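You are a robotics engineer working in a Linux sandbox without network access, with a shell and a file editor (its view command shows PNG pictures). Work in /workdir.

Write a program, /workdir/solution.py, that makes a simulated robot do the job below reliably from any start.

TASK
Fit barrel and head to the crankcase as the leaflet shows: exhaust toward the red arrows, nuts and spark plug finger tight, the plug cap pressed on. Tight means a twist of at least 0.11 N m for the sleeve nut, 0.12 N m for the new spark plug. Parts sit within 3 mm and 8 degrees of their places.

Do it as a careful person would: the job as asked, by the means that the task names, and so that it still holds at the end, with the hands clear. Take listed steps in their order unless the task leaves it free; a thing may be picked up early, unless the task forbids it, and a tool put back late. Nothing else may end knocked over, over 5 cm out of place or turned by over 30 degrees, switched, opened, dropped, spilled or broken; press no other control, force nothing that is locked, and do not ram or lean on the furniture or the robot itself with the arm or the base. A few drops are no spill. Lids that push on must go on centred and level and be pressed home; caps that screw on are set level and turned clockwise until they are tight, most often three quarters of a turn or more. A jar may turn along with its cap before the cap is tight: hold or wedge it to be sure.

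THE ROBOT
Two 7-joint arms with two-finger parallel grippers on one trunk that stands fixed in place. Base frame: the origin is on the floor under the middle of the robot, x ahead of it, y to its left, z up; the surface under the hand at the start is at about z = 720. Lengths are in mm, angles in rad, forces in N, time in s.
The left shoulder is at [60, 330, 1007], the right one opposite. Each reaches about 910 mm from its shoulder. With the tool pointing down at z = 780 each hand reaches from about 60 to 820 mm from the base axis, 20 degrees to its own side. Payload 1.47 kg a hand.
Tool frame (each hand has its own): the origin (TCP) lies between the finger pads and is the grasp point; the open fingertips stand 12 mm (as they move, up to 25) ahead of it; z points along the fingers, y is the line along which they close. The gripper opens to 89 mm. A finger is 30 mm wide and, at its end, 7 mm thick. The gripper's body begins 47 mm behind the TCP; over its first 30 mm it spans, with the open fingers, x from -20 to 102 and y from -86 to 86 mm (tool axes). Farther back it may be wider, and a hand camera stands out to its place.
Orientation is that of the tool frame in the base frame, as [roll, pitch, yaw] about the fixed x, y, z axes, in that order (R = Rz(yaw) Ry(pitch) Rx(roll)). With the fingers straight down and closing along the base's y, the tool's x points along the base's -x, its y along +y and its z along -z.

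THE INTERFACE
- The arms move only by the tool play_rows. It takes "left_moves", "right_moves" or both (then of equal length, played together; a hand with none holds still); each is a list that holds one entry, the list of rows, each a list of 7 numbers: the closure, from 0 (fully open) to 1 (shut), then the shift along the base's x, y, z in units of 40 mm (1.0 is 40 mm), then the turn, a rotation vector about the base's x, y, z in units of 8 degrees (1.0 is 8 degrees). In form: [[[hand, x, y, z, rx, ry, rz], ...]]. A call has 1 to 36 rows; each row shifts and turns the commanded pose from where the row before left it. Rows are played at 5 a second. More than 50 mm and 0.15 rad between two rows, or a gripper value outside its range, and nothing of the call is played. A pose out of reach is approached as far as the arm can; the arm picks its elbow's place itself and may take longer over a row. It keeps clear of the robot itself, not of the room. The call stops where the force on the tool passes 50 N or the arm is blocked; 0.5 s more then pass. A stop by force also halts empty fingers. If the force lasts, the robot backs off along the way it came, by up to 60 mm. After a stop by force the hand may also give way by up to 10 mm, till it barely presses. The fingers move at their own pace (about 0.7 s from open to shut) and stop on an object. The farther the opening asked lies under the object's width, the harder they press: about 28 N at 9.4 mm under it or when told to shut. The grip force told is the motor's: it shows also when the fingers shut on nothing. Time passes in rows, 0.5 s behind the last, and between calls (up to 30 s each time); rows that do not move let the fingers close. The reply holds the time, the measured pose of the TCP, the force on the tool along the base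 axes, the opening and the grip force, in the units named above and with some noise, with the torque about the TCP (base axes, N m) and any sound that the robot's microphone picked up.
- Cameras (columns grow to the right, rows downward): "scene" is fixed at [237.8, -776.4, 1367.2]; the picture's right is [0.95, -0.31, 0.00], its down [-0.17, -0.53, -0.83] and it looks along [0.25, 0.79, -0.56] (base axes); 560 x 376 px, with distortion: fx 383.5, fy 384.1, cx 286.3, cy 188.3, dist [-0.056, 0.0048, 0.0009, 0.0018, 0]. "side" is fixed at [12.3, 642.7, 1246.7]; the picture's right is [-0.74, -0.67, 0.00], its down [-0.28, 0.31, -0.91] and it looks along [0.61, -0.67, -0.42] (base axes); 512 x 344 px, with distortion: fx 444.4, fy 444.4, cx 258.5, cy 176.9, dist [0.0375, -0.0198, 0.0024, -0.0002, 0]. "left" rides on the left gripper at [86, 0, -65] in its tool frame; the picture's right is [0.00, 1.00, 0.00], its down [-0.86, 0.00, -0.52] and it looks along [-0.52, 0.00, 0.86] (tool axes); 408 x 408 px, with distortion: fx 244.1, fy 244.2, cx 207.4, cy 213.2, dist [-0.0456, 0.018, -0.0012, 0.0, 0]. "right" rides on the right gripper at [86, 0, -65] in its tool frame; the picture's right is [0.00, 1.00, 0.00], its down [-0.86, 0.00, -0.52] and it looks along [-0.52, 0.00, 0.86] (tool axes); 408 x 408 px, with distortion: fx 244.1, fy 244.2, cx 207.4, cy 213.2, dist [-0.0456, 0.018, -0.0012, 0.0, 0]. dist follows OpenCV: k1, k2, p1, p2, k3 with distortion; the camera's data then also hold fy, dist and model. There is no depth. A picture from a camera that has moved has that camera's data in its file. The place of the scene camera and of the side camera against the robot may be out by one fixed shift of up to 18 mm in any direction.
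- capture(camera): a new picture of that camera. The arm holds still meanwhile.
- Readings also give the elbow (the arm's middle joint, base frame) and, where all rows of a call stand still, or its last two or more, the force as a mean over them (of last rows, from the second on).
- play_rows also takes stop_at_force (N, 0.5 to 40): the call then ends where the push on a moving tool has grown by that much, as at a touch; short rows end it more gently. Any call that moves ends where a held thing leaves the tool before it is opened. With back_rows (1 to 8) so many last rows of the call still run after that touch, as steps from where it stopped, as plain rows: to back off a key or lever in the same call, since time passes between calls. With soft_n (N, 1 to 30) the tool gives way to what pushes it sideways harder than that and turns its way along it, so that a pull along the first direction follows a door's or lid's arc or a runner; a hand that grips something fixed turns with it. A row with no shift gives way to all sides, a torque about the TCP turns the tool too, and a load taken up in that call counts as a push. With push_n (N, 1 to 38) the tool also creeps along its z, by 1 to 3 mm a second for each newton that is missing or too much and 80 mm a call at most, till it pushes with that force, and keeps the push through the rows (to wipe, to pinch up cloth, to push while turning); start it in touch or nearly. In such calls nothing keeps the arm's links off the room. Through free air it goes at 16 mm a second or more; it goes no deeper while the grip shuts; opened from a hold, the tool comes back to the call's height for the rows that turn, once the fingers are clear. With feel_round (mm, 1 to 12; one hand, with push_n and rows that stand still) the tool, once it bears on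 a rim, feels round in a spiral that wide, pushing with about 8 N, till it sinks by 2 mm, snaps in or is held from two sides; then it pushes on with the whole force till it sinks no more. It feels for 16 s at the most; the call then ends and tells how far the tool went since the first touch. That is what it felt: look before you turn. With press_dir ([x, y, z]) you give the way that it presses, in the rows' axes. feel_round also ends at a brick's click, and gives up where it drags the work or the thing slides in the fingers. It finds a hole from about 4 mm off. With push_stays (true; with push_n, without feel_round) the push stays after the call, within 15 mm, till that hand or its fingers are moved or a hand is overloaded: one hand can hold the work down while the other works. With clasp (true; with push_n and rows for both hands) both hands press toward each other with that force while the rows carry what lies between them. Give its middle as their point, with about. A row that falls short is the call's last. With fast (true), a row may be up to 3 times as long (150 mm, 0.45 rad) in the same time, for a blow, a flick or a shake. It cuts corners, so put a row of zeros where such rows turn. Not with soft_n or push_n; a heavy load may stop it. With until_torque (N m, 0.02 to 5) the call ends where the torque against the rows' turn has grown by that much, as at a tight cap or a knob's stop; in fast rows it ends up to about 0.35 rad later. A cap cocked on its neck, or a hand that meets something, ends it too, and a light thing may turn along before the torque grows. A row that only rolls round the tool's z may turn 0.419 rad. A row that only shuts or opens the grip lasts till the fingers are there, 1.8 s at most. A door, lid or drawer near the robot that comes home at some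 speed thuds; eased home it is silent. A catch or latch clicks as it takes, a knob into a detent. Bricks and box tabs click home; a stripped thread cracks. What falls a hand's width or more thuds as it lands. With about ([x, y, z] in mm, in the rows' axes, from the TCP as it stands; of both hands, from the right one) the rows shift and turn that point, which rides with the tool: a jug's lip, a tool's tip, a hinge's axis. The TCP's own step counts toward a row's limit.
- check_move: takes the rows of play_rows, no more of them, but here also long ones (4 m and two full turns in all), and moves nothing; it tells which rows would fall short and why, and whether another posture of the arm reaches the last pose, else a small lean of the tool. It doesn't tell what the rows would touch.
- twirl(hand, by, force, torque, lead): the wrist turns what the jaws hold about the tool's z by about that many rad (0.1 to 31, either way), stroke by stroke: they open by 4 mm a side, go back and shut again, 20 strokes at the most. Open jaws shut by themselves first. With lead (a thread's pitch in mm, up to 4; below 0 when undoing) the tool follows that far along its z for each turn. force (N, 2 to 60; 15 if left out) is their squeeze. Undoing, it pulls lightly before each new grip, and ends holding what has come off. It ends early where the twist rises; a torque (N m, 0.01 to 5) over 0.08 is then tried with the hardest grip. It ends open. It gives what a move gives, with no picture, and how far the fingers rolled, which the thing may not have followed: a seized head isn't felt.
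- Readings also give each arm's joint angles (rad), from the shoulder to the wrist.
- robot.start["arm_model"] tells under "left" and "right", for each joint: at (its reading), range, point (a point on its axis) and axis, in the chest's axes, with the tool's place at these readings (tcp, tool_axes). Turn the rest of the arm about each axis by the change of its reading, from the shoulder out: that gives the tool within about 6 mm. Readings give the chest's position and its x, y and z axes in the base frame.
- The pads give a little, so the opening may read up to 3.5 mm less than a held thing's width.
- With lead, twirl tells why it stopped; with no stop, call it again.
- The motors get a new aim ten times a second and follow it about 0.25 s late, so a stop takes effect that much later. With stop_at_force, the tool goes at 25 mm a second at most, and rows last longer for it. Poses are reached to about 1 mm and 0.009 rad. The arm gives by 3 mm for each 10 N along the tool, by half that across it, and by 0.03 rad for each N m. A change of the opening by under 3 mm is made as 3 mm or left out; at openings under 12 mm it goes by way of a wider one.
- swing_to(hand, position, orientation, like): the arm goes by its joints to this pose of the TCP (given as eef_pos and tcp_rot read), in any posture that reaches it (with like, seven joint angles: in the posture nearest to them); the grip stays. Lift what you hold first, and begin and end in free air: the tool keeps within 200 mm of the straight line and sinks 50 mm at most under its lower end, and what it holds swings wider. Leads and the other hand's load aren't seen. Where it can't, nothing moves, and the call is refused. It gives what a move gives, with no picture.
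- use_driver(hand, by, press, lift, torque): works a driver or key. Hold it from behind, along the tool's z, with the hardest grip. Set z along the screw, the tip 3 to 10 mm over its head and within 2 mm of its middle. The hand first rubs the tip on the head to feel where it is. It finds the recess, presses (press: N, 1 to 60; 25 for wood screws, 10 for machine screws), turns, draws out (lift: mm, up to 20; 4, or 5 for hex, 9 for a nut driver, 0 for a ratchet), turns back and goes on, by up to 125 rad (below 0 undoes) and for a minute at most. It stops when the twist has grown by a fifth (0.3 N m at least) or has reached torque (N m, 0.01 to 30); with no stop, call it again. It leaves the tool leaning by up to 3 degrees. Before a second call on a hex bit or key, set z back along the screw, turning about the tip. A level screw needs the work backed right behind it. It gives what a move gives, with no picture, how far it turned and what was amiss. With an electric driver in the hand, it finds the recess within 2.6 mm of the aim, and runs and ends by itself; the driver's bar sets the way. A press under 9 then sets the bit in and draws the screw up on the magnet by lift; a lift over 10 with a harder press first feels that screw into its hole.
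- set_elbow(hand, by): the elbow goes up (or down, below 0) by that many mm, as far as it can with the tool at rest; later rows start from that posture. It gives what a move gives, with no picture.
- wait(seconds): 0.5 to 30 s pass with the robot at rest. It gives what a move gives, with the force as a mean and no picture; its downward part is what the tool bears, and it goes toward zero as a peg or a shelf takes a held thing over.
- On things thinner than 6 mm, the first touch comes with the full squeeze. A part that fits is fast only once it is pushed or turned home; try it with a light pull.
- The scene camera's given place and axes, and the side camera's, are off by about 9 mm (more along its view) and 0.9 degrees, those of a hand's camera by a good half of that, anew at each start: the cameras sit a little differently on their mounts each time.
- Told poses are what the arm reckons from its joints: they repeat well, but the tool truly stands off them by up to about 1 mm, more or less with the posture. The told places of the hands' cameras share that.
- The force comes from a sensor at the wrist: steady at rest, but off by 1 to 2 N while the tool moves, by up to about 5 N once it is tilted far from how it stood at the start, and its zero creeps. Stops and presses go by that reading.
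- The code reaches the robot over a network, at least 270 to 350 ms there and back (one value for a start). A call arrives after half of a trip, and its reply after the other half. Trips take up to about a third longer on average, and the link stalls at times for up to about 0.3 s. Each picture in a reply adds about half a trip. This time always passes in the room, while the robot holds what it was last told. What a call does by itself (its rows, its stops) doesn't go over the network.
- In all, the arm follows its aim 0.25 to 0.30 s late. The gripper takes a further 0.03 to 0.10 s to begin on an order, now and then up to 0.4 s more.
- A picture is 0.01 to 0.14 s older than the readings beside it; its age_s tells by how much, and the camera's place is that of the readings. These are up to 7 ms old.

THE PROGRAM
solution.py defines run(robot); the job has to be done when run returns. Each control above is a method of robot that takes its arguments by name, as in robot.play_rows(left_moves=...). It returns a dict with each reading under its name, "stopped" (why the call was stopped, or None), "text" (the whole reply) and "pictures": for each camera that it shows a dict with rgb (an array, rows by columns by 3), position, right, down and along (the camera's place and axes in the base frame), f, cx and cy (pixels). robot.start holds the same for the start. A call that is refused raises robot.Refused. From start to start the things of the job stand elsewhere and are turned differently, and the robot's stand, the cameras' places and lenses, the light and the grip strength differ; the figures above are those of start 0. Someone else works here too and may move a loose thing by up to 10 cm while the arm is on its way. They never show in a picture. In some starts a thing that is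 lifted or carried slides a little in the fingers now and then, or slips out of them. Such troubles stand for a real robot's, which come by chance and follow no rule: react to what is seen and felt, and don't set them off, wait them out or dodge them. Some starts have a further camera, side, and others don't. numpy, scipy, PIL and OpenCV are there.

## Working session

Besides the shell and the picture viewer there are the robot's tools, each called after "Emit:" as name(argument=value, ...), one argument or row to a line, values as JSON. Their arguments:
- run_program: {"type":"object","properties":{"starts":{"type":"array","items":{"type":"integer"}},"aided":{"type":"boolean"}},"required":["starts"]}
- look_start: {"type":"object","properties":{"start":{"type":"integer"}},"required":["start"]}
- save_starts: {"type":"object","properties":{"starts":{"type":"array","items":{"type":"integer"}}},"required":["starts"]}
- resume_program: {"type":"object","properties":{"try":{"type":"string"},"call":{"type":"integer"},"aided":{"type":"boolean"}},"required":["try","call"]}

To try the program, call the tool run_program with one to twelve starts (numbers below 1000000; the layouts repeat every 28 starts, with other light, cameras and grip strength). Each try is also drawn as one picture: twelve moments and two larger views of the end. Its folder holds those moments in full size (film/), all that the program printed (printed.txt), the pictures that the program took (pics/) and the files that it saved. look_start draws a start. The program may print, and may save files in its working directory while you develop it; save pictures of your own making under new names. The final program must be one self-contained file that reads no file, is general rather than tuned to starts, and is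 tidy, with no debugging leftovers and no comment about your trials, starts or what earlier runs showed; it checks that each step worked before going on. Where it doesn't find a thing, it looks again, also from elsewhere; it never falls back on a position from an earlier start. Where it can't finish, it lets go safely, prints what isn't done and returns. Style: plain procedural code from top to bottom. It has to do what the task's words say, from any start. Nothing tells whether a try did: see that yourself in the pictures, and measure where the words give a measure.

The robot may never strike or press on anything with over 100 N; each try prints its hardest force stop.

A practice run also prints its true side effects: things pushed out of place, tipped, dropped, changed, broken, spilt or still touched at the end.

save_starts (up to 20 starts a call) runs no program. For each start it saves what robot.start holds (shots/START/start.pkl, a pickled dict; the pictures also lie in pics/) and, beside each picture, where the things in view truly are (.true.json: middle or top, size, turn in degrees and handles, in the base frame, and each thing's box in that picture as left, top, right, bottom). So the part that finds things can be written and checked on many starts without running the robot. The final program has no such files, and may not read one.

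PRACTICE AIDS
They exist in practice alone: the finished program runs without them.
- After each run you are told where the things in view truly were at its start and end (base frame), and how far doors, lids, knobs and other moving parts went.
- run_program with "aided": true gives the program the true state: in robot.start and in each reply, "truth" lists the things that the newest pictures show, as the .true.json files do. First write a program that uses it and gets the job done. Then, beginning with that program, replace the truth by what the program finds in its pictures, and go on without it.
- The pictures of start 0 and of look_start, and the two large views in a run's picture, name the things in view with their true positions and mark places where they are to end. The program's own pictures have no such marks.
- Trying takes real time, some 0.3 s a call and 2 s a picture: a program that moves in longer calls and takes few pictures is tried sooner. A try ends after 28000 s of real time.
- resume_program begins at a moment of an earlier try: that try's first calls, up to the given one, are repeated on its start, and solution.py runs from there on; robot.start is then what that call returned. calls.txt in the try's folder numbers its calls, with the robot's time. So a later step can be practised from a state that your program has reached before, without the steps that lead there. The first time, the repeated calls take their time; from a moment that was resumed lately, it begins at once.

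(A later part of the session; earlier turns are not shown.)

```bash
cd /workdir; cat src/e_hand.py
```

```text
# ---------------------------------------------------------------- handling

def gripping(hand):
    return opening(hand) > W['asked'][hand] + 1.5 and W['now'][hand + '_grip_force'] > 8


def holding():
    hand = W['held']['hand']
    return opening(hand) > W['asked'][hand] + 1.5


def check_grip():
    if not holding():
        raise Trouble('the %s slipped out of the fingers' % W['held']['kind'])


def slide(hand, distance, step, limit, up=UP):
    """Lowers the hand in steps, giving way sideways, till it is that far down or is held up; returns the way left."""
    play(hand, [STILL] * 2)
    zero, left, give = felt(hand), distance, np.zeros(3)
    bottom = pose(hand)[0] @ up - distance
    for _ in range(int(2 * distance / step) + 12):
        if left < 0.5:
            break
        length = min(step, left)
        rows = int(np.ceil(length / 2))
        guard = dict(stop_at_force=limit + 2) if rows > 1 else {}
        stopped = play(hand, [((give - length * up) / rows, np.zeros(3))] * rows + [STILL] * 2, **guard)
        before, left, push = left, pose(hand)[0] @ up - bottom, felt(hand) - zero
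        if W['held']:
            check_grip()
        if before - left < 1 if stopped else push @ up > limit:
            break
        aside = push - push @ up * up
        give = 0.12 * aside * (np.linalg.norm(aside) > 1.2 and not stopped)
    return left


def take(part, grip):
    """Takes a loose part with a planned grip, put right by a last look, and lifts it; one on the studs is levelled first."""
    hand, name, kind, up = grip['hand'], part['kind'], KINDS[part['kind']], way_off(part)
    go(hand, grip['q'], grip['p'] + grip['rise'] * up, grip['R'], grip['opening'])
    p, R, score = fit([look(hand)], *outline(part), part['p'], part['R'], (4, 4, 0, 0, 0, 6 * (name != 'washer')))
    turned = R @ part['R'].T
    if score < 0.35 or np.linalg.norm(p - part['p']) > 6 or np.linalg.norm(rotvec(turned)) > 0.2:
        raise Trouble('the %s is not where it was' % name)
    goal, Rg = p + turned @ (grip['p'] - part['p']), turned @ grip['R']
    part.update(p=p, R=R)
    settle(hand, np.zeros(3), goal + (grip['rise'] - 6) * up, Rg, 0.6)
    left = slide(hand, (pose(hand)[0] - goal) @ up, 30, 6, up)
    if left < 2.5 and lies_flat(part):
        slide(hand, 16, 1.5, 22)
    if left < 2.5:
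        jaws(hand, kind['shut'] * (grip['width'] > kind['shut']))
    missed = Rg.T @ (pose(hand)[0] - goal) * [1, 0, 1]
    if lies_flat(part):
        shift(hand, 12 * UP, step=2)
    if left >= 2.5 or not gripping(hand) or ('rough' not in grip and abs(opening(hand) - grip['width']) > 4):
        jaws(hand, grip['opening'])
        shift(hand, grip['rise'] * up)
        raise Trouble('the fingers did not get hold of the %s' % name)
    W['held'], W['placed'] = dict(in_tool(goal + Rg @ missed, Rg, part), hand=hand, had=part['R']), None
    W['loose'] = [each for each in W['loose'] if each is not part]
    if p[2] > STUD_TOP - 30:
        goal = at(0, 0, STUD_TOP + 4) - upright(hand) @ W['held']['p']
        must_move(hand, goal, upright(hand), step=1.5)
    must_move(hand, goal + grip['rise'] * UP, step=8)
    check_grip()


def load_pose():
    """The place and axes of the held part."""
    held = W['held']
    p, R = pose(held['hand'])
    return p + R @ held['p'], R @ held['R']


def measure_load(in_doubt=False):
    """Measures how the part sits in the fingers; that it has slid there must show clearly, unless it is suspected.

    Too little of a washer shows to tell that, so its way onto the stud is left to the sense of touch."""
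    check_grip()
    held = W['held']
    hand, kind = held['hand'], KINDS[held['kind']]
    view, (p, R), (tcp, Rt) = look(hand), load_pose(), pose(hand)
    ray, pads = unit(p - view['place']), tcp + 18 * Rt[:, 2]
    across = unit(np.cross(Rt[:, 1], ray))
    basis = np.array([across, np.cross(ray, across), ray]).T
    best = fit([view], kind['shape'], kind['colour'], p, R, (1, 0.5, 0.25, 0.5, 1, 0.5), (5, 3, 2, 2), basis)
    if held['kind'] != 'washer':
        slid = max((fit([view], kind['shape'], kind['colour'], pads + swung @ (p - pads) + far * Rt[:, 2], swung @ R,
                        (5, 0.7, 3, 0.7, 7, 0.7), (9, 5, 3, 2, 2), basis)
                    for far in (-4, 0, 4, 9) for swung in turn(Rt[:, 1], [0, -10, 10])), key=lambda each: each[2])
        if slid[2] > (best[2] + 0.08 if in_doubt or kind['width'] > 25 else 1.4 * best[2] + 0.15):
            best = slid
    if best[2] > (0.6 if held['kind'] == 'washer' else 0.3):
        held.update(in_tool(tcp, Rt, dict(held, p=best[0], R=best[1])))
    return view


def let_go(away):
    hand = W['held']['hand']
    jaws(hand, min(opening(hand) + 9, OPEN))
    W['held'] = None
    shift(hand, away, step=10)


def lay_down(place):
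    """Lays the held part on a free spot of the board."""
    held = W['held']
    hand, name = held['hand'], held['kind']
    for above in (3, 15):
        for option in laying_options(hand, held, place, opening(hand), above)[:1]:
            travel(hand, option['q'], option['p'], option['R'])
            slide(hand, 26 + above, 30, 4)
            p, R = load_pose()
            R = lying(heading(R[:, 2])) if 'radius' in KINDS[name] else turn(UP, heading(R[:, 0]))
            W['loose'].insert(0, dict(kind=name, p=resting(name, p), R=R))
            return let_go(-60 * pose(hand)[1][:, 2] if by_its_ends(held) else 30 * UP)
    raise Trouble('no room to lay the %s down' % name)


def push_aside(part, push):
    """Pushes a loose part along the bench with the shut fingers."""
    hand, start = push['hand'], push['p']
    go(hand, push['q'], start + RISE * UP, push['R'], 0)
    settle(hand, np.zeros(3), start + (RISE - 6) * UP, push['R'], 0.6)
    if slide(hand, pose(hand)[0][2] - start[2], 30, 6) < 2.5:
        shift(hand, push['way'], step=10, stop_at_force=12)
    part['p'] = part['p'] + (pose(hand)[0] - start) * [1, 1, 0]
    W['loose'].sort(key=lambda each: each is not part)
    shift(hand, RISE * UP, step=10)


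def fetch(name, place):
    """Takes a part of this kind so that it can be fitted; one that lies awkwardly is first got somewhere better."""
    for shifts in range(5):
        if not loose(name):
            raise Trouble('no %s was found' % name)
        part = loose(name)[W['dice'].integers(len(loose(name))) if W['shuffle'] > 1 and not shifts else 0]
        grip = plan_fitting(part, place) if examine(part) else None
        if grip:
            return take(part, grip)
        push = plan_pushing(part)
        if push:
            push_aside(part, push)
        else:
            take(part, dict(plan_shifting(part, place), rough=True))
            lay_down(place)
        if tipped(part):
            survey()
    raise Trouble('the %s could not be laid so as to fit it' % name)


def upright(hand):
    """The tool's axes, turned so that the held part is upright and, if it is square, in line with the studs."""
    axes = load_pose()[1]
    R = align(axes[:, 2], UP)
    if KINDS[W['held']['kind']]['width'] > 25:
        R = turn(UP, 45 - (heading(W['engine'][1].T @ R @ axes[:, 0]) + 45) % 90) @ R
    return R @ pose(hand)[1]


def engine_offset(view):
    """The shift and turn by which this picture shows the engine off its assumed place, if its head or plate shows."""
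    if 'base gasket' in W['wanted']:
        p, R, score = fit([view], PLATE_BODY, 'green', at(0, 0, PLATE), W['engine'][1], (2, 2, 0, 0, 0, 1), (5, 3, 2))
        return (p - at(0, 0, PLATE)) * 0.7 * (score > 0.4), R @ W['engine'][1].T if score > 0.4 else np.eye(3)
    if 'head' not in W['wanted']:
        p, _, score = fit([view], HEAD, 'light', at(0, 0, HEAD_FOOT), W['exhaust'], (1, 1, 0, 0, 0, 0), (3, 2, 2))
        return (p - at(0, 0, HEAD_FOOT)) * min(score / 0.5, 1), np.eye(3)
    return np.zeros(3), np.eye(3)


def feel_on(place):
    """Tries the held part lightly at its place; where it meets a rim there, the hand feels round for the way on."""
    held = W['held']
    hand, kind = held['hand'], KINDS[held['kind']]
    for attempt, spin in enumerate((0, 0.6, -0.6, 1.2, -1.2)):
        off, turned = engine_offset(look(hand) if attempt and held['kind'] == 'washer' else measure_load(attempt > 0))
        aim = place * [1, 1, 0] + off + (kind['entry'] + 2.5) * UP + 0.4 * attempt * W['dice'].normal(0, [1, 1, 0])
        settle(hand, held['p'], aim, turn(UP, spin) @ turned @ upright(hand))
        caught = False
        if slide(hand, 6, 0.8, kind['touch']) > 1:
            stopped = play(hand, [STILL] * 2, push_n=kind['touch'] + 1, feel_round=4 + attempt, press_dir=[0, 0, -1])
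            caught = held['kind'] == 'washer' and 'two sides' in str(stopped)
            check_grip()
        p = load_pose()[0]
        if p[2] < aim[2] - (3.5 if caught else 4.8) and np.linalg.norm((p - place - off)[:2]) < 7:
            return
        shift(hand, (aim[2] + 8 - p[2]) * UP, step=5)
    raise Trouble('the %s did not go on' % held['kind'])


def press(hand, most):
    """Presses down, harder step by step, till a snap is heard or the force is that high; then eases off."""
    play(hand, [STILL] * 2)
    zero = felt(hand)
    for _ in range(40):
        stopped = play(hand, [(-1.2 * UP, np.zeros(3)), STILL, STILL])
        if 'snap' in W['heard'] or stopped or (felt(hand) - zero)[2] > most:
            break
    if 'snap' in W['heard']:
        shift(hand, -1.5 * UP)
    for _ in range(6):
        if (felt(hand) - zero)[2] > 4:
            shift(hand, (felt(hand) - zero)[2] / 3.5 * UP, step=3)


def put_on(place):
    """Brings the held part over its place, feels for the way on and slides it down; if it binds, it is set level again."""
    held = W['held']
    hand, name, kind = held['hand'], held['kind'], KINDS[held['kind']]
    measure_load()
    for least in (0.3, -1, -2.5, -5):
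        seats = seat_options(hand, held, place, held['had'], least)
        if seats:
            break
    else:
        raise Trouble('the %s cannot be fitted in this grip' % name)
    travel(hand, seats[0]['q'], seats[0]['p'], seats[0]['R'])
    feel_on(place)
    if name == 'washer':
        return
    for attempt in range(4):
        if attempt:
            aim, R = load_pose()[0] + 2.5 * UP + W['dice'].normal(0, [0.3, 0.3, 0]), upright(hand)
            move(hand, aim - R @ held['p'], R, step=1)
        slide(hand, load_pose()[0][2] - kind['low'] + 3 * (kind['low'] == kind['home']), kind['step'],
              kind['push'] * (1 + attempt / 4))
        measure_load()
        if load_pose()[0][2] < kind['low'] + 3:
            return
    raise Trouble('the %s did not slide down' % name)


def press_cap(place):
    """Presses on the cap's top with the shut fingers, for a cap that takes more than a grip on its sides can give."""
    poses = [(*pinch(place * [1, 1, 0] + 1022 * UP, yaw, tilt, 0.1, 0), tilt / 8)
             for yaw in range(0, 360, 20) for tilt in (0, 10, 20, 30)]
    p, R, cost = map(np.array, zip(*poses))
    for _, hand, k, q in options(p, R, cost, hand_balls(0), [6, 20], least=0)[:1]:
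        go(hand, q, p[k] + 20 * UP, R[k], 0)
        settle(hand, np.zeros(3), p[k] + 5 * UP, R[k], 0.6)
        slide(hand, 12, 1.5, 2)
        press(hand, 43)
        shift(hand, 25 * UP, step=10)
    if 'snap' not in W['heard']:
        raise Trouble('the cap did not snap on')


def twist(hand, place):
    """The torque on the tool about the upright axis through a place."""
    return W['now'][hand + '_wrist_torque'][2] + np.cross(pose(hand)[0] - place, felt(hand))[2] / 1000


def screw_in(name, place):
    """Turns a nut or the plug clockwise, stroke by stroke, until it is tight.

    As the torque's zero drifts, tight means that the reading falls by enough when the jaws let go, or that the
    hexagon's corners prise the jaws open, which takes more still."""
    top, width, depth, pitch = THREADS[name]
    spot, wide, own = place * [1, 1, 0] + top * UP, 1.155 * width + 7, W['built'][len(W['wanted'])]
    hexagon = own.pop(0)
    try:
        hand, tilt, first, sweep, q = plan_strokes(spot, width, depth)
    finally:
        own.insert(0, hexagon)

    def grip_pose(turned):
        return pinch(spot + pitch * (sweep - turned) / 360 * UP, first - turned, tilt, depth, width)

    def arc(start, end, **guard):
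        """Lets the jaws move, then turns the hand round the part; an open hand is first put back on the arc."""
        count = int(np.ceil(abs(end - start) / (8.4 if tilt else 23.7)))
        p, R = map(np.array, zip(pose(hand), *map(grip_pose, np.linspace(start, end, count + 1))))
        rows = list(zip(np.diff(p, axis=0), rotvec(R[1:] @ R[:-1].transpose(0, 2, 1))))
        rows[0] = tuple(0.7 * part for part in rows[0]) if not gripping(hand) else STILL
        return play(hand, [STILL] + rows + [STILL] * 2, **guard)

    p, R = grip_pose(0)
    go(hand, q, p + 30 * UP, R, wide)
    settle(hand, np.zeros(3), p + 24 * UP, R, 0.6)
    if slide(hand, pose(hand)[0][2] - p[2], 30, 5) > 2:
        raise Trouble('the fingers did not get round the %s' % name)
    turned, skewed = 0, False
    for done in range(0, 14 * 360, sweep):
        zero, pull, creeps, flat = twist(hand, spot), felt(hand), 3 * (skewed or done > 8 * 360), False
        for step in range(32):
            if turned > (sweep + 16 if creeps else sweep - 2):
                break
            W['asked'][hand] = width - 12
            stopped = arc(turned, turned + 3) if creeps else arc(turned, sweep, until_torque=0.13)
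            if not gripping(hand):
                raise Trouble('the %s is not in the fingers' % name)
            turned = (first - heading(pose(hand)[1][:, 0]) + 60) % 360 - 60
            torque, span = twist(hand, spot), opening(hand) / width
            prised, flat, skewed = flat and span > 1.07, flat or span < 1.035, span > 1.05
            if prised or (creeps or not stopped) and torque - zero > FINGER_TIGHT + 0.02:
                jaws(hand, wide)
                zero, flat = twist(hand, spot), False
                if prised or torque - zero > FINGER_TIGHT:
                    return shift(hand, 30 * UP, step=10)
            creeps = max(creeps - 1, 2 * bool(stopped), skewed or torque - zero > 0.1) * (step < 24)
        spot += 0.08 * (felt(hand) - pull) * [1, 1, 0]
        start = (turned + 30 * (span > 1.09) + 5) % 60 - 5
        W['asked'][hand] = wide
        arc(turned, start)
        turned = start
    raise Trouble('the %s did not get tight' % name)


# Of each threaded part: the height of its hexagon's top when home, its width, how deep it is gripped, its pitch.
THREADS = {'nut': (952.4, 14, 10.5, 1.25), 'plug': (957, 21, 9, 1.25)}
FINGER_TIGHT = 0.17
GRIP_PRESS = 22
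```

```bash
cd /workdir; python - <<'E'
from PIL import Image
import glob
n=['1120','1134','1145','1147','1155','1085']
ims=[Image.open(glob.glob('runs/046_start1405/pics/%s_*.png'%k)[0]).resize((612,612),Image.LANCZOS) for k in n]
S=Image.new('RGB',(612*3,612*2))
for i,im in enumerate(ims): S.paste(im,(612*(i%3),612*(i//3)))
S.save('/tmp/a.png')
E
cat src/c_plan.py
```

```text
# ---------------------------------------------------------------- planning

RISE = 24.
SIGHT = [(-0.35, 0, 0.94), (-0.1, 0, 1), (-0.62, 0, 0.78), (-0.3, 0.35, 0.9), (-0.3, -0.35, 0.9)]


def way_off(part):
    """The direction from which a part is taken: from above, but a tipped barrel along its steepest axis."""
    return part['R'][:, part['R'][2].argmax()] if part and tipped(part) else UP


def options(p, R, cost, balls, lifts, part=None, least=0.5, hands=HANDS, near=False):
    """Of these tool poses, those that a hand reaches with room to spare at each lift: (cost, hand, index, posture).

    The posture is that at the last lift; a part that is to be taken is not in the way. A least gap below nil eats into
    the margins, also those of reach. After a trouble the order is shuffled a little, to try something else."""
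    blocks, up, found = obstacles(part), way_off(part), []
    gap, clear = np.full((len(p), len(balls)), 40.), np.arange(len(p))
    for lift in lifts:
        places = p[clear, None] + lift * up + balls[:, :3] @ R[clear].transpose(0, 2, 1)
        gap[clear] = np.minimum(gap[clear], gaps(places, balls[:, 3], blocks))
        clear = np.flatnonzero(gap.min(1) >= least)
        if not len(clear):
            return []
    cost = cost + (np.maximum(10 - gap[:, balls[:, 3] > 0], 0) / 6).max(1) ** 2 + np.maximum(3 - gap.min(1), 0) / 4
    for hand in hands:
        some = clear[np.linalg.norm(p[clear] - 270 * R[clear, :, 2] - shoulder(hand), axis=1) < 740]
        some = some[np.argsort(cost[some])[:260]]
        if not len(some):
            continue
        around = np.vstack([blocks, other_arm(hand, W['home'][other(hand)])])
        first, short = inverse(hand, p[some] + lifts[-1] * up, R[some])
        last, shorter = inverse(hand, p[some] + lifts[0] * up, R[some], first)
        good = (short < 0.5) & (shorter < 0.5) & (hand_gap(p[some] + lifts[-1] * up, R[some], balls, around) > least)
        total = cost[some] + W['dice'].uniform(0, 0.01 + W['shuffle'], len(some)) + 0.5 * (hand != W['busy'])
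        total += near * np.abs(first - joints(hand)).max(1) / 3
        for q in (first, last):
            good &= usable(hand, q, 0.6 + 0.04 * min(least, 0)) & (arm_gap(hand, q, around) > 5)
            total += strain(hand, q)[0] / 2 + 4 * np.maximum(1 - q[:, 3], 0) + 2 * np.maximum(0.15 - q[:, 5], 0)
        found += [(total[k], hand, some[k], first[k]) for k in np.flatnonzero(good)]
    return sorted(found, key=lambda option: option[0])


def go(hand, q, p, R, width=None):
    """Parks the other arm and brings this one to a planned pose, with the jaws at this width."""
    park(other(hand))
    W['busy'] = hand
    if width is not None and width < opening(hand) - 2:
        jaws(hand, width)
    travel(hand, q, p, R)
    if width is not None and width > opening(hand) + 2:
        jaws(hand, width)


def in_clear_view(places, target, blocks, skip=22.):
    """Whether the lines from these places to the target pass all blocks."""
    reach = np.linalg.norm(places - target, axis=1)[:, None]
    steps = skip + (reach - skip) * np.linspace(0, 1, 40) ** 1.3
    return gaps(target + steps[..., None] * unit(places - target)[:, None], np.zeros(40), blocks).min(1) > 3


def look_at(target, towards, distance, without=None, hands=HANDS, rays=SIGHT):
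    """Takes a picture of the target from about this direction and distance, along one of these rays (tool frame)."""
    R = np.array([tool(yaw, tilt) for yaw in range(0, 360, 15) for tilt in (0, 14, 28, 42, 56)])
    way = np.concatenate([R @ ray for ray in unit(np.array(rays))])
    cost = (np.degrees(np.arccos(np.clip(-way @ unit(np.array(towards)), -1, 1))) / 9) ** 2
    cost += np.repeat(np.arange(len(rays)) / 4, len(R))
    R = np.tile(R, (len(rays), 1, 1))
    for far in (1, 1.4, 1.9):
        places = target - far * distance * way
        keep = np.flatnonzero(in_clear_view(places, target, obstacles(without, False)) & (cost < 40))
        p = places - R @ CAMERA
        found = options(p[keep], R[keep], cost[keep], hand_balls(OPEN), [0], None, 14, hands, True) if len(keep) else []
        for _, hand, k, q in found[:9:4]:
            try:
                go(hand, q, p[keep[k]], R[keep[k]], OPEN)
                return look(hand)
            except Trouble as trouble:
                print(trouble)
    raise Trouble('no pose from which to look at %s' % np.round(target))


def pinch(spot, yaw, tilt, depth, width):
    """The tool pose whose fingers reach that deep below a spot, with the spot midway across the pads."""
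    R, slope, side = tool(yaw, tilt), np.tan(np.radians(np.abs(tilt))) + 1e-9, np.where(np.less(tilt, 0), -1., 1.)
    middle = (np.minimum(depth / slope, 30 * np.hypot(1, slope) - depth * slope) - depth * slope) / 2
    corner = tip(width) * R[..., 2] - 15 * side[..., None] * R[..., 0]
    return spot - np.multiply.outer(depth, UP) - (side * middle)[..., None] * turn(UP, yaw)[..., 0] - corner, R


def wall_grip(part, yaw, tilt, side):
    """The tool pose with one finger in the barrel's bore and one on the fins at that side."""
    t, depth = np.radians(tilt), 24 - 0.6 * tilt
    back = -15 * np.cos(t) - (depth + 15 * np.sin(t)) * np.tan(t)
    front = min(15 * np.cos(t), depth / np.tan(t + 1e-6))
    inside = np.sqrt(23.4 ** 2 - ((front - back) / 2) ** 2)
    R = tool(yaw, tilt)
    p = turn(UP, yaw) @ [-(back + front) / 2, side * (inside + 45) / 2, -depth] - R @ [0, 0, tip(45 - inside)]
    return part['p'] + part['R'] @ p, part['R'] @ R


def top_grips(part, top, depth, width, yaws):
    """Ways to pinch a part from above, that deep below a height of its own."""
    ways = [(*pinch(top * UP, yaw, tilt, depth, width), tilt / 6) for yaw in yaws for tilt in (0, 6, 10, 14, 18)]
    return [(part['p'] + part['R'] @ p, part['R'] @ R, cost) for p, R, cost in ways]


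def lies_flat(part):
    """Whether a gasket or washer is off its holder, so that only fingertips pressed onto the top can catch its edge."""
    return part['kind'] in HOLDERS and part['p'][2] < ground(part['p']) + 4


def grips(part):
    """Groups of ways to take a part so that it can be fitted at once: (width, opening, [(p, R, cost)])."""
    p, R, name, kind = part['p'], part['R'], part['kind'], KINDS[part['kind']]
    width, yaw, ways = kind['width'], heading(R[:, 0]), []
    raised = not lies_flat(part)
    if name.endswith('gasket'):
        level = R[2, 2] >= 0.99999
        holds = [(0, 10.5)] if level else [(aside, depth) for aside in (0, 14, -14) for depth in (10.5, 7.5, 5)]
        for quarter in range(4):
            for tilt in range(0, 25, 3):
                Rt = R @ tool(90 * quarter, tilt)
                ways += ([(p - Rt @ [aside, 0, tip(width) - depth + tilt / 4], Rt, tilt / 10 + abs(aside) / 9 + 6 - depth / 2)
                          for aside, depth in holds if depth - tilt / 4 > 3] if raised
                         else [(*pinch(p, yaw + 90 * quarter, tilt, 1, width), tilt)])
        return [(width, OPEN, ways)]
    if name == 'barrel':
        return [(width, 42, [(*wall_grip(part, 90 * quarter, tilt, side), tilt / 4 + quarter % 2)
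                             for quarter in range(4) for side in (1, -1) for tilt in (0, 6, 10, 14, 18)])]
    if name == 'head':
        return [(width, OPEN, top_grips(part, 24.4, 9.4, width, (0, 180)))]
    if name == 'washer':
        for yaw in range(0, 360, 15):
            for tilt in range(0, 31, 5):
                Rt = tool(yaw, tilt)
                ways.append((p - Rt @ [-min(tilt, 10), 0, tip(width) - 4.5], Rt, tilt / 8) if raised
                            else (*pinch(p, yaw, tilt, 1, width), tilt))
        return [(width, 28, ways)]
    axis = R[:, 2]
    for yaw in range(0, 360, 15) if abs(axis[2]) > 0.95 else (heading(axis), heading(-axis)):
        for tilt in range(0, 61, 5):
            lean = np.degrees(np.arccos(np.clip(-tool(yaw, tilt)[:, 2] @ axis, -1, 1)))
            for less in (0, 1.2, 2.4) if lean < 58 else ():
                ways.append((*pinch(p + kind['hold'] * axis, yaw, tilt, kind['rest'] - 0.7 - less, width),
                             less + (max(lean - 42, 0) / 10) ** 2 + (max(tilt - 45, 0) / 10) ** 2))
    return [(width, width + spare, [(a, b, c + (14 - spare) / 3) for a, b, c in ways]) for spare in (14, 7) if ways]


def rough_grips(part):
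    """Groups of ways to take a part so as to lay it down better; for a rod they are bred to fit into tight places."""
    p, axis, kind, dice = part['p'], part['R'][:, 2], KINDS[part['kind']], W['dice']
    if tipped(part) and axis[2] < part['R'][2, 0]:
        side = dict(p=p - 36 * axis, R=part['R'] @ turn([0, 1, 0], 90))
        return [(72, OPEN, top_grips(side, 45, 15.5, 72, (90, 270)))]
    if 'radius' not in kind:
        return grips(part) + [(27.4, 40, top_grips(part, 37.2, 8.5, 27.4, range(0, 360, 15)))] * (part['kind'] == 'head')
    half, thick, blocks, groups = kind['box'][1][2], 2 * kind['radius'], obstacles(part), []
    length, deepest = 2 * half * np.hypot(*axis[:2]), min(kind['rest'], 9) - 0.8
    for skew in range(-180, 180, 15):
        along, across = abs(np.sin(np.radians(skew))), abs(np.cos(np.radians(skew)))
        width = length * along + thick * max(across, abs(axis[2]))
        awkward = (1 - abs(axis[2])) * (5 * along * across + 2 * along) * length / 34
        balls = np.vstack([hand_balls(min(width + 9, OPEN)), hand_balls(width)[:35]])
        far = 0.7 * half * (along < 0.3)
        low, high = np.array([[-7, -20, -28, 2, -10, -5, -far * (part['kind'] != 'plug')], [7, 65, 28, deepest, 10, 5, far]])
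        genes = np.vstack([dice.uniform(low, high, (60, 7)), [[0, tilt, 0, deepest, 0, 0, 0] for tilt in (0, 15, 30, 45)]])
        for spread in (0.15, 0.1, 0.07, 0.05, 0.03, 0):
            wide, tilt, lean, depth, aside, over, slide = genes.T
            yaw = heading(axis) + skew + wide
            forth, left = np.moveaxis(turn(UP, yaw), 2, 0)[:2]
            spot = p + np.outer(slide - 9.8 * (part['kind'] == 'plug' and along < 0.3), axis)
            aside = aside * np.clip(1 - np.abs(tilt) / 25, 0, 1)
            place, R = pinch(spot + aside[:, None] * forth + over[:, None] * left, yaw, tilt, depth, width)
            roll = Rotation.from_rotvec(forth * np.radians(lean)[:, None]).as_matrix()
            place, R = spot + np.einsum('nij,nj->ni', roll, place - spot), roll @ R
            cost = awkward + (np.abs([wide / 7, (tilt - 15) / 25, lean / 9, aside / 6, over / 2.5, slide / 7]).sum(0)
                              + (deepest - depth) / 1.5)
            gap = np.minimum(hand_gap(place, R, balls, blocks), hand_gap(place + RISE * UP, R, balls, blocks))
            wrist = np.min([np.linalg.norm(place - 270 * R[..., 2] - shoulder(hand), axis=1) for hand in HANDS], 0)
            best = np.argsort(cost + 3 * np.maximum(0.6 - gap, 0) + np.maximum(wrist - 690, 0) / 5)[:10]
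            if gap[best].max() < -160 * spread:
                break
            genes = np.vstack([genes[best], np.clip(np.repeat(genes[best], 5, 0)
                                                    + dice.normal(0, spread, (50, 7)) * (high - low), low, high)])
        groups.append((width, min(width + 9, OPEN), list(zip(place[best], R[best], cost[best]))))
    return groups


def ground(p):
    """The height of the plate, round it of the board, and beyond that of the bench."""
    x, y, _ = (p - at(0, 0, 0)) @ W['engine'][1]
    return PLATE if abs(x) < 75 and abs(y) < 90 else BOARD if abs(x + 30) < 165 and abs(y) < 390 else BENCH


def grip_options(part, groups, room):
    """The grips that can be made, best first."""
    found = []
    for width, wide, ways in groups:
        p, R, cost = map(np.array, zip(*ways))
        rise = {'barrel': 36, 'head': 30}.get(part['kind'], RISE)
        balls = np.vstack([hand_balls(wide), hand_balls(width)])
        found += [dict(cost=total, hand=hand, p=p[k], R=R[k], q=q, width=width, opening=wide, rise=rise)
                  for total, hand, k, q in options(p, R, cost, balls, [0, 8, rise], part, room)]
    return sorted(found, key=lambda grip: grip['cost'])


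def in_tool(p, R, part):
    """A part's pose in the frame of the tool at p, R."""
    return dict(kind=part['kind'], p=R.T @ (part['p'] - p), R=R.T @ part['R'])


def seat_options(hand, held, place, had, least):
    """Tool poses that bring a held part to where it is let go on the engine; had: the part's axes before."""
    name, kind = held['kind'], KINDS[held['kind']]
    yaws = np.arange(0., 360, 360 / {'barrel': 1, 'head': 2, 'base gasket': 4, 'head gasket': 4}.get(name, 24))
    R = W['exhaust'] @ turn(UP, yaws) @ held['R'].T
    cost = np.zeros(len(R))
    if name.endswith('gasket'):
        cost = 4. * (np.einsum('nij,ij->n', R @ held['R'], had) < 2)
    p = [place[0], place[1], kind['low']] - R @ held['p']
    rise = kind['entry'] - kind['low'] + 14
    balls = hand_balls(min(kind['width'] + 8, OPEN))
    return [dict(cost=total, p=p[k] + rise * UP, R=R[k], q=q)
            for total, _, k, q in options(p, R, cost, balls, np.linspace(0, rise, 5), None, least, [hand])]


def best_grip(part, groups, room, onward):
    """The grip that is best together with the poses that onward(hand, held) offers for the held part, or None."""
    best, least, tried = None, np.inf, set()
    for grip in grip_options(part, groups, room):
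        held = in_tool(grip['p'], grip['R'], part)
        axes = held['R'] if part['kind'] == 'barrel' else held['R'][:, 2]
        key = (grip['hand'], *np.round(axes.ravel() * 20))
        if grip['cost'] > least - 0.5 or len(tried) > (8 if best else 80):
            break
        if key not in tried:
            tried.add(key)
            for option in onward(grip['hand'], held)[:1]:
                if grip['cost'] + option['cost'] < least:
                    best, least = grip, grip['cost'] + option['cost']
    return best


def plan_fitting(part, place):
    """The best grip with which a hand can take the part straight to its place, if there is one."""
    for least in (0.3, -1, -2.5, -5) if part['kind'] in HOLDERS else [0.3]:
        grip = best_grip(part, grips(part), least, lambda hand, held: seat_options(hand, held, place, part['R'], least))
        if grip:
            return grip
    return None


def by_its_ends(held):
    """Whether this is a barrel held between its top and its flange."""
    return held['kind'] == 'barrel' and abs(held['R'][1, 2]) > 0.7


def laying_options(hand, held, place, width, above=3, without=None):
    """Tool poses that lay a held part on a free spot of the board from which it is easy to take to its place.

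    A barrel held by its ends is set down leaning, for the hand's sake, but so little that it settles on its foot."""
    kind, ways = KINDS[held['kind']], []
    fitter = shoulder(min(HANDS, key=lambda side: abs(np.linalg.norm((place - shoulder(side))[:2]) - 480)))
    spots = np.array([at(x, y, BOARD) for x in (-150, -115, -70, -20, 25) for y in range(-345, 346, 46)])
    blocks = obstacles(without)
    room = gaps(spots[:, None], np.zeros(1), blocks[blocks[:, 8] > BOARD + 1] * [1, 1, 1, 1, 1, 1, 1, 0, 1], 150)[:, 0]
    spare = room - (kind['box'][1][2] if 'radius' in kind else 1.41 * kind['box'][1][1])
    turns = [tool(yaw, tilt) for yaw in range(0, 360, 20) for tilt in (0, 15, 30, 45)]
    if 'radius' not in kind:
        turns = turn(UP, np.arange(0., 360, 30)) @ turn([0, -1, 0], 22 * by_its_ends(held)) @ held['R'].T
    for spot, free in zip(spots[spare > 5], spare[spare > 5]):
        outward = (spot - fitter) * [1, 1, 0]
        for R in turns:
            axis = R @ held['R'][:, 2]
            cost = abs(np.linalg.norm(outward) - 560) / 120 + max(60 - free, 0) / 15
            height = kind['rest'] + 4 * (held['kind'] in HOLDERS or by_its_ends(held))
            if 'radius' in kind:
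                off = np.degrees(np.arccos(np.clip(-unit(axis * [1, 1, 0]) @ unit(outward), -1, 1)))
                cost += (off / 40) ** 2 + 4 * abs(axis[2]) + 50 * (abs(axis[2]) > 0.8)
                height = kind['box'][1][2] * abs(axis[2]) + kind['rest'] * np.hypot(*axis[:2])
            ways.append((spot + (height + above) * UP - R @ held['p'], R, cost))
    if not ways:
        return []
    p, R, cost = map(np.array, zip(*sorted(ways, key=lambda way: way[2])[:1500]))
    return [dict(cost=total, p=p[k] + 25 * UP, R=R[k], q=q)
            for total, _, k, q in options(p, R, cost, hand_balls(min(width + 12, OPEN)), [0, 25], None, 0, [hand])]


def plan_shifting(part, place):
    """The best grip with which a hand can lay a part that lies awkwardly somewhere better."""
    width = OPEN if tipped(part) else KINDS[part['kind']]['width']
    for least in (0.3, 0.3, -1, -2.5):
        grip = best_grip(part, rough_grips(part), least,
                         lambda hand, held: laying_options(hand, held, place, width, without=part))
        if grip:
            return grip
    raise Trouble('no way to take the %s' % part['kind'])


def plan_pushing(part):
    """For a rod that lies against the board's edge behind the engine, how shut fingers can push it out from there."""
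    x, y, z = (part['p'] - at(0, 0, 0)) @ W['engine'][1]
    if 'radius' not in KINDS[part['kind']] or z > BOARD or not 135 < x < 156 or abs(y) > 90:
        return None
    way, balls, behind = at(0, -150, 0) - at(0, y, 0), hand_balls(0), y + KINDS[part['kind']]['box'][1][2]
    poses = [(*pinch(at(max(x, 146) + out, behind + back, BENCH + 9), heading(way) + skew, tilt, 4, 0),
              abs((skew + 90) % 180 - 90) / 20 + out / 4 + back / 10 + 3 * (abs(skew) < 90 and 0 < tilt < 45))
             for skew in range(-180, 180, 10) if abs(abs(skew) - 90) > 50
             for tilt in range(0, 61, 6) for out in (0, 3, 6) for back in (13, 23)]
    p, R, cost = map(np.array, zip(*poses))
    gap = np.min([hand_gap(p + share * way, R, balls, obstacles(part)) for share in np.linspace(0, 1, 8)], 0)
    p, R, cost = p[gap > 0], R[gap > 0], cost[gap > 0]
    for _, hand, k, q in options(p, R, cost, balls, [0, 8, RISE], least=0) if len(p) else ():
        end, short = inverse(hand, p[k:k + 1] + way, R[k:k + 1], q, 30)
        if short[0] < 0.5 and usable(hand, end)[0]:
            return dict(hand=hand, q=q, p=p[k], R=R[k], way=way)
    return None


def plan_strokes(spot, width, depth):
    """How to turn an upright hexagon whose top is at spot when it is home: hand, tilt, first yaw, sweep, posture."""
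    balls = hand_balls(1.155 * width + 7)
    for tilt, sweep in ((0, 240), (0, 120), (10, 120), (18, 120), (26, 120), (16, 60), (24, 60), (32, 60)):
        yaws = np.arange(-240, 241, 20)
        p, R = map(np.array, zip(*[pinch(spot, yaw, tilt, depth, width) for yaw in yaws]))
        found, plans = options(p, R, 0. * yaws, balls, [0, 8, 30]), []
        for hand in HANDS:
            reached = {k: (cost, q) for cost, side, k, q in found if side == hand}
            for first in reached:
                arc = [reached.get(first - k) for k in range(sweep // 20 + 2)]
                if all(arc) and np.abs(np.diff([q for _, q in arc], axis=0)).max() < 1:
                    plans.append((np.mean([cost for cost, _ in arc]), hand, tilt, yaws[first], sweep, arc[0][1]))
        if plans:
            return min(plans, key=lambda plan: plan[0])[1:]
    raise Trouble('no hand reaches the place to turn it')
```

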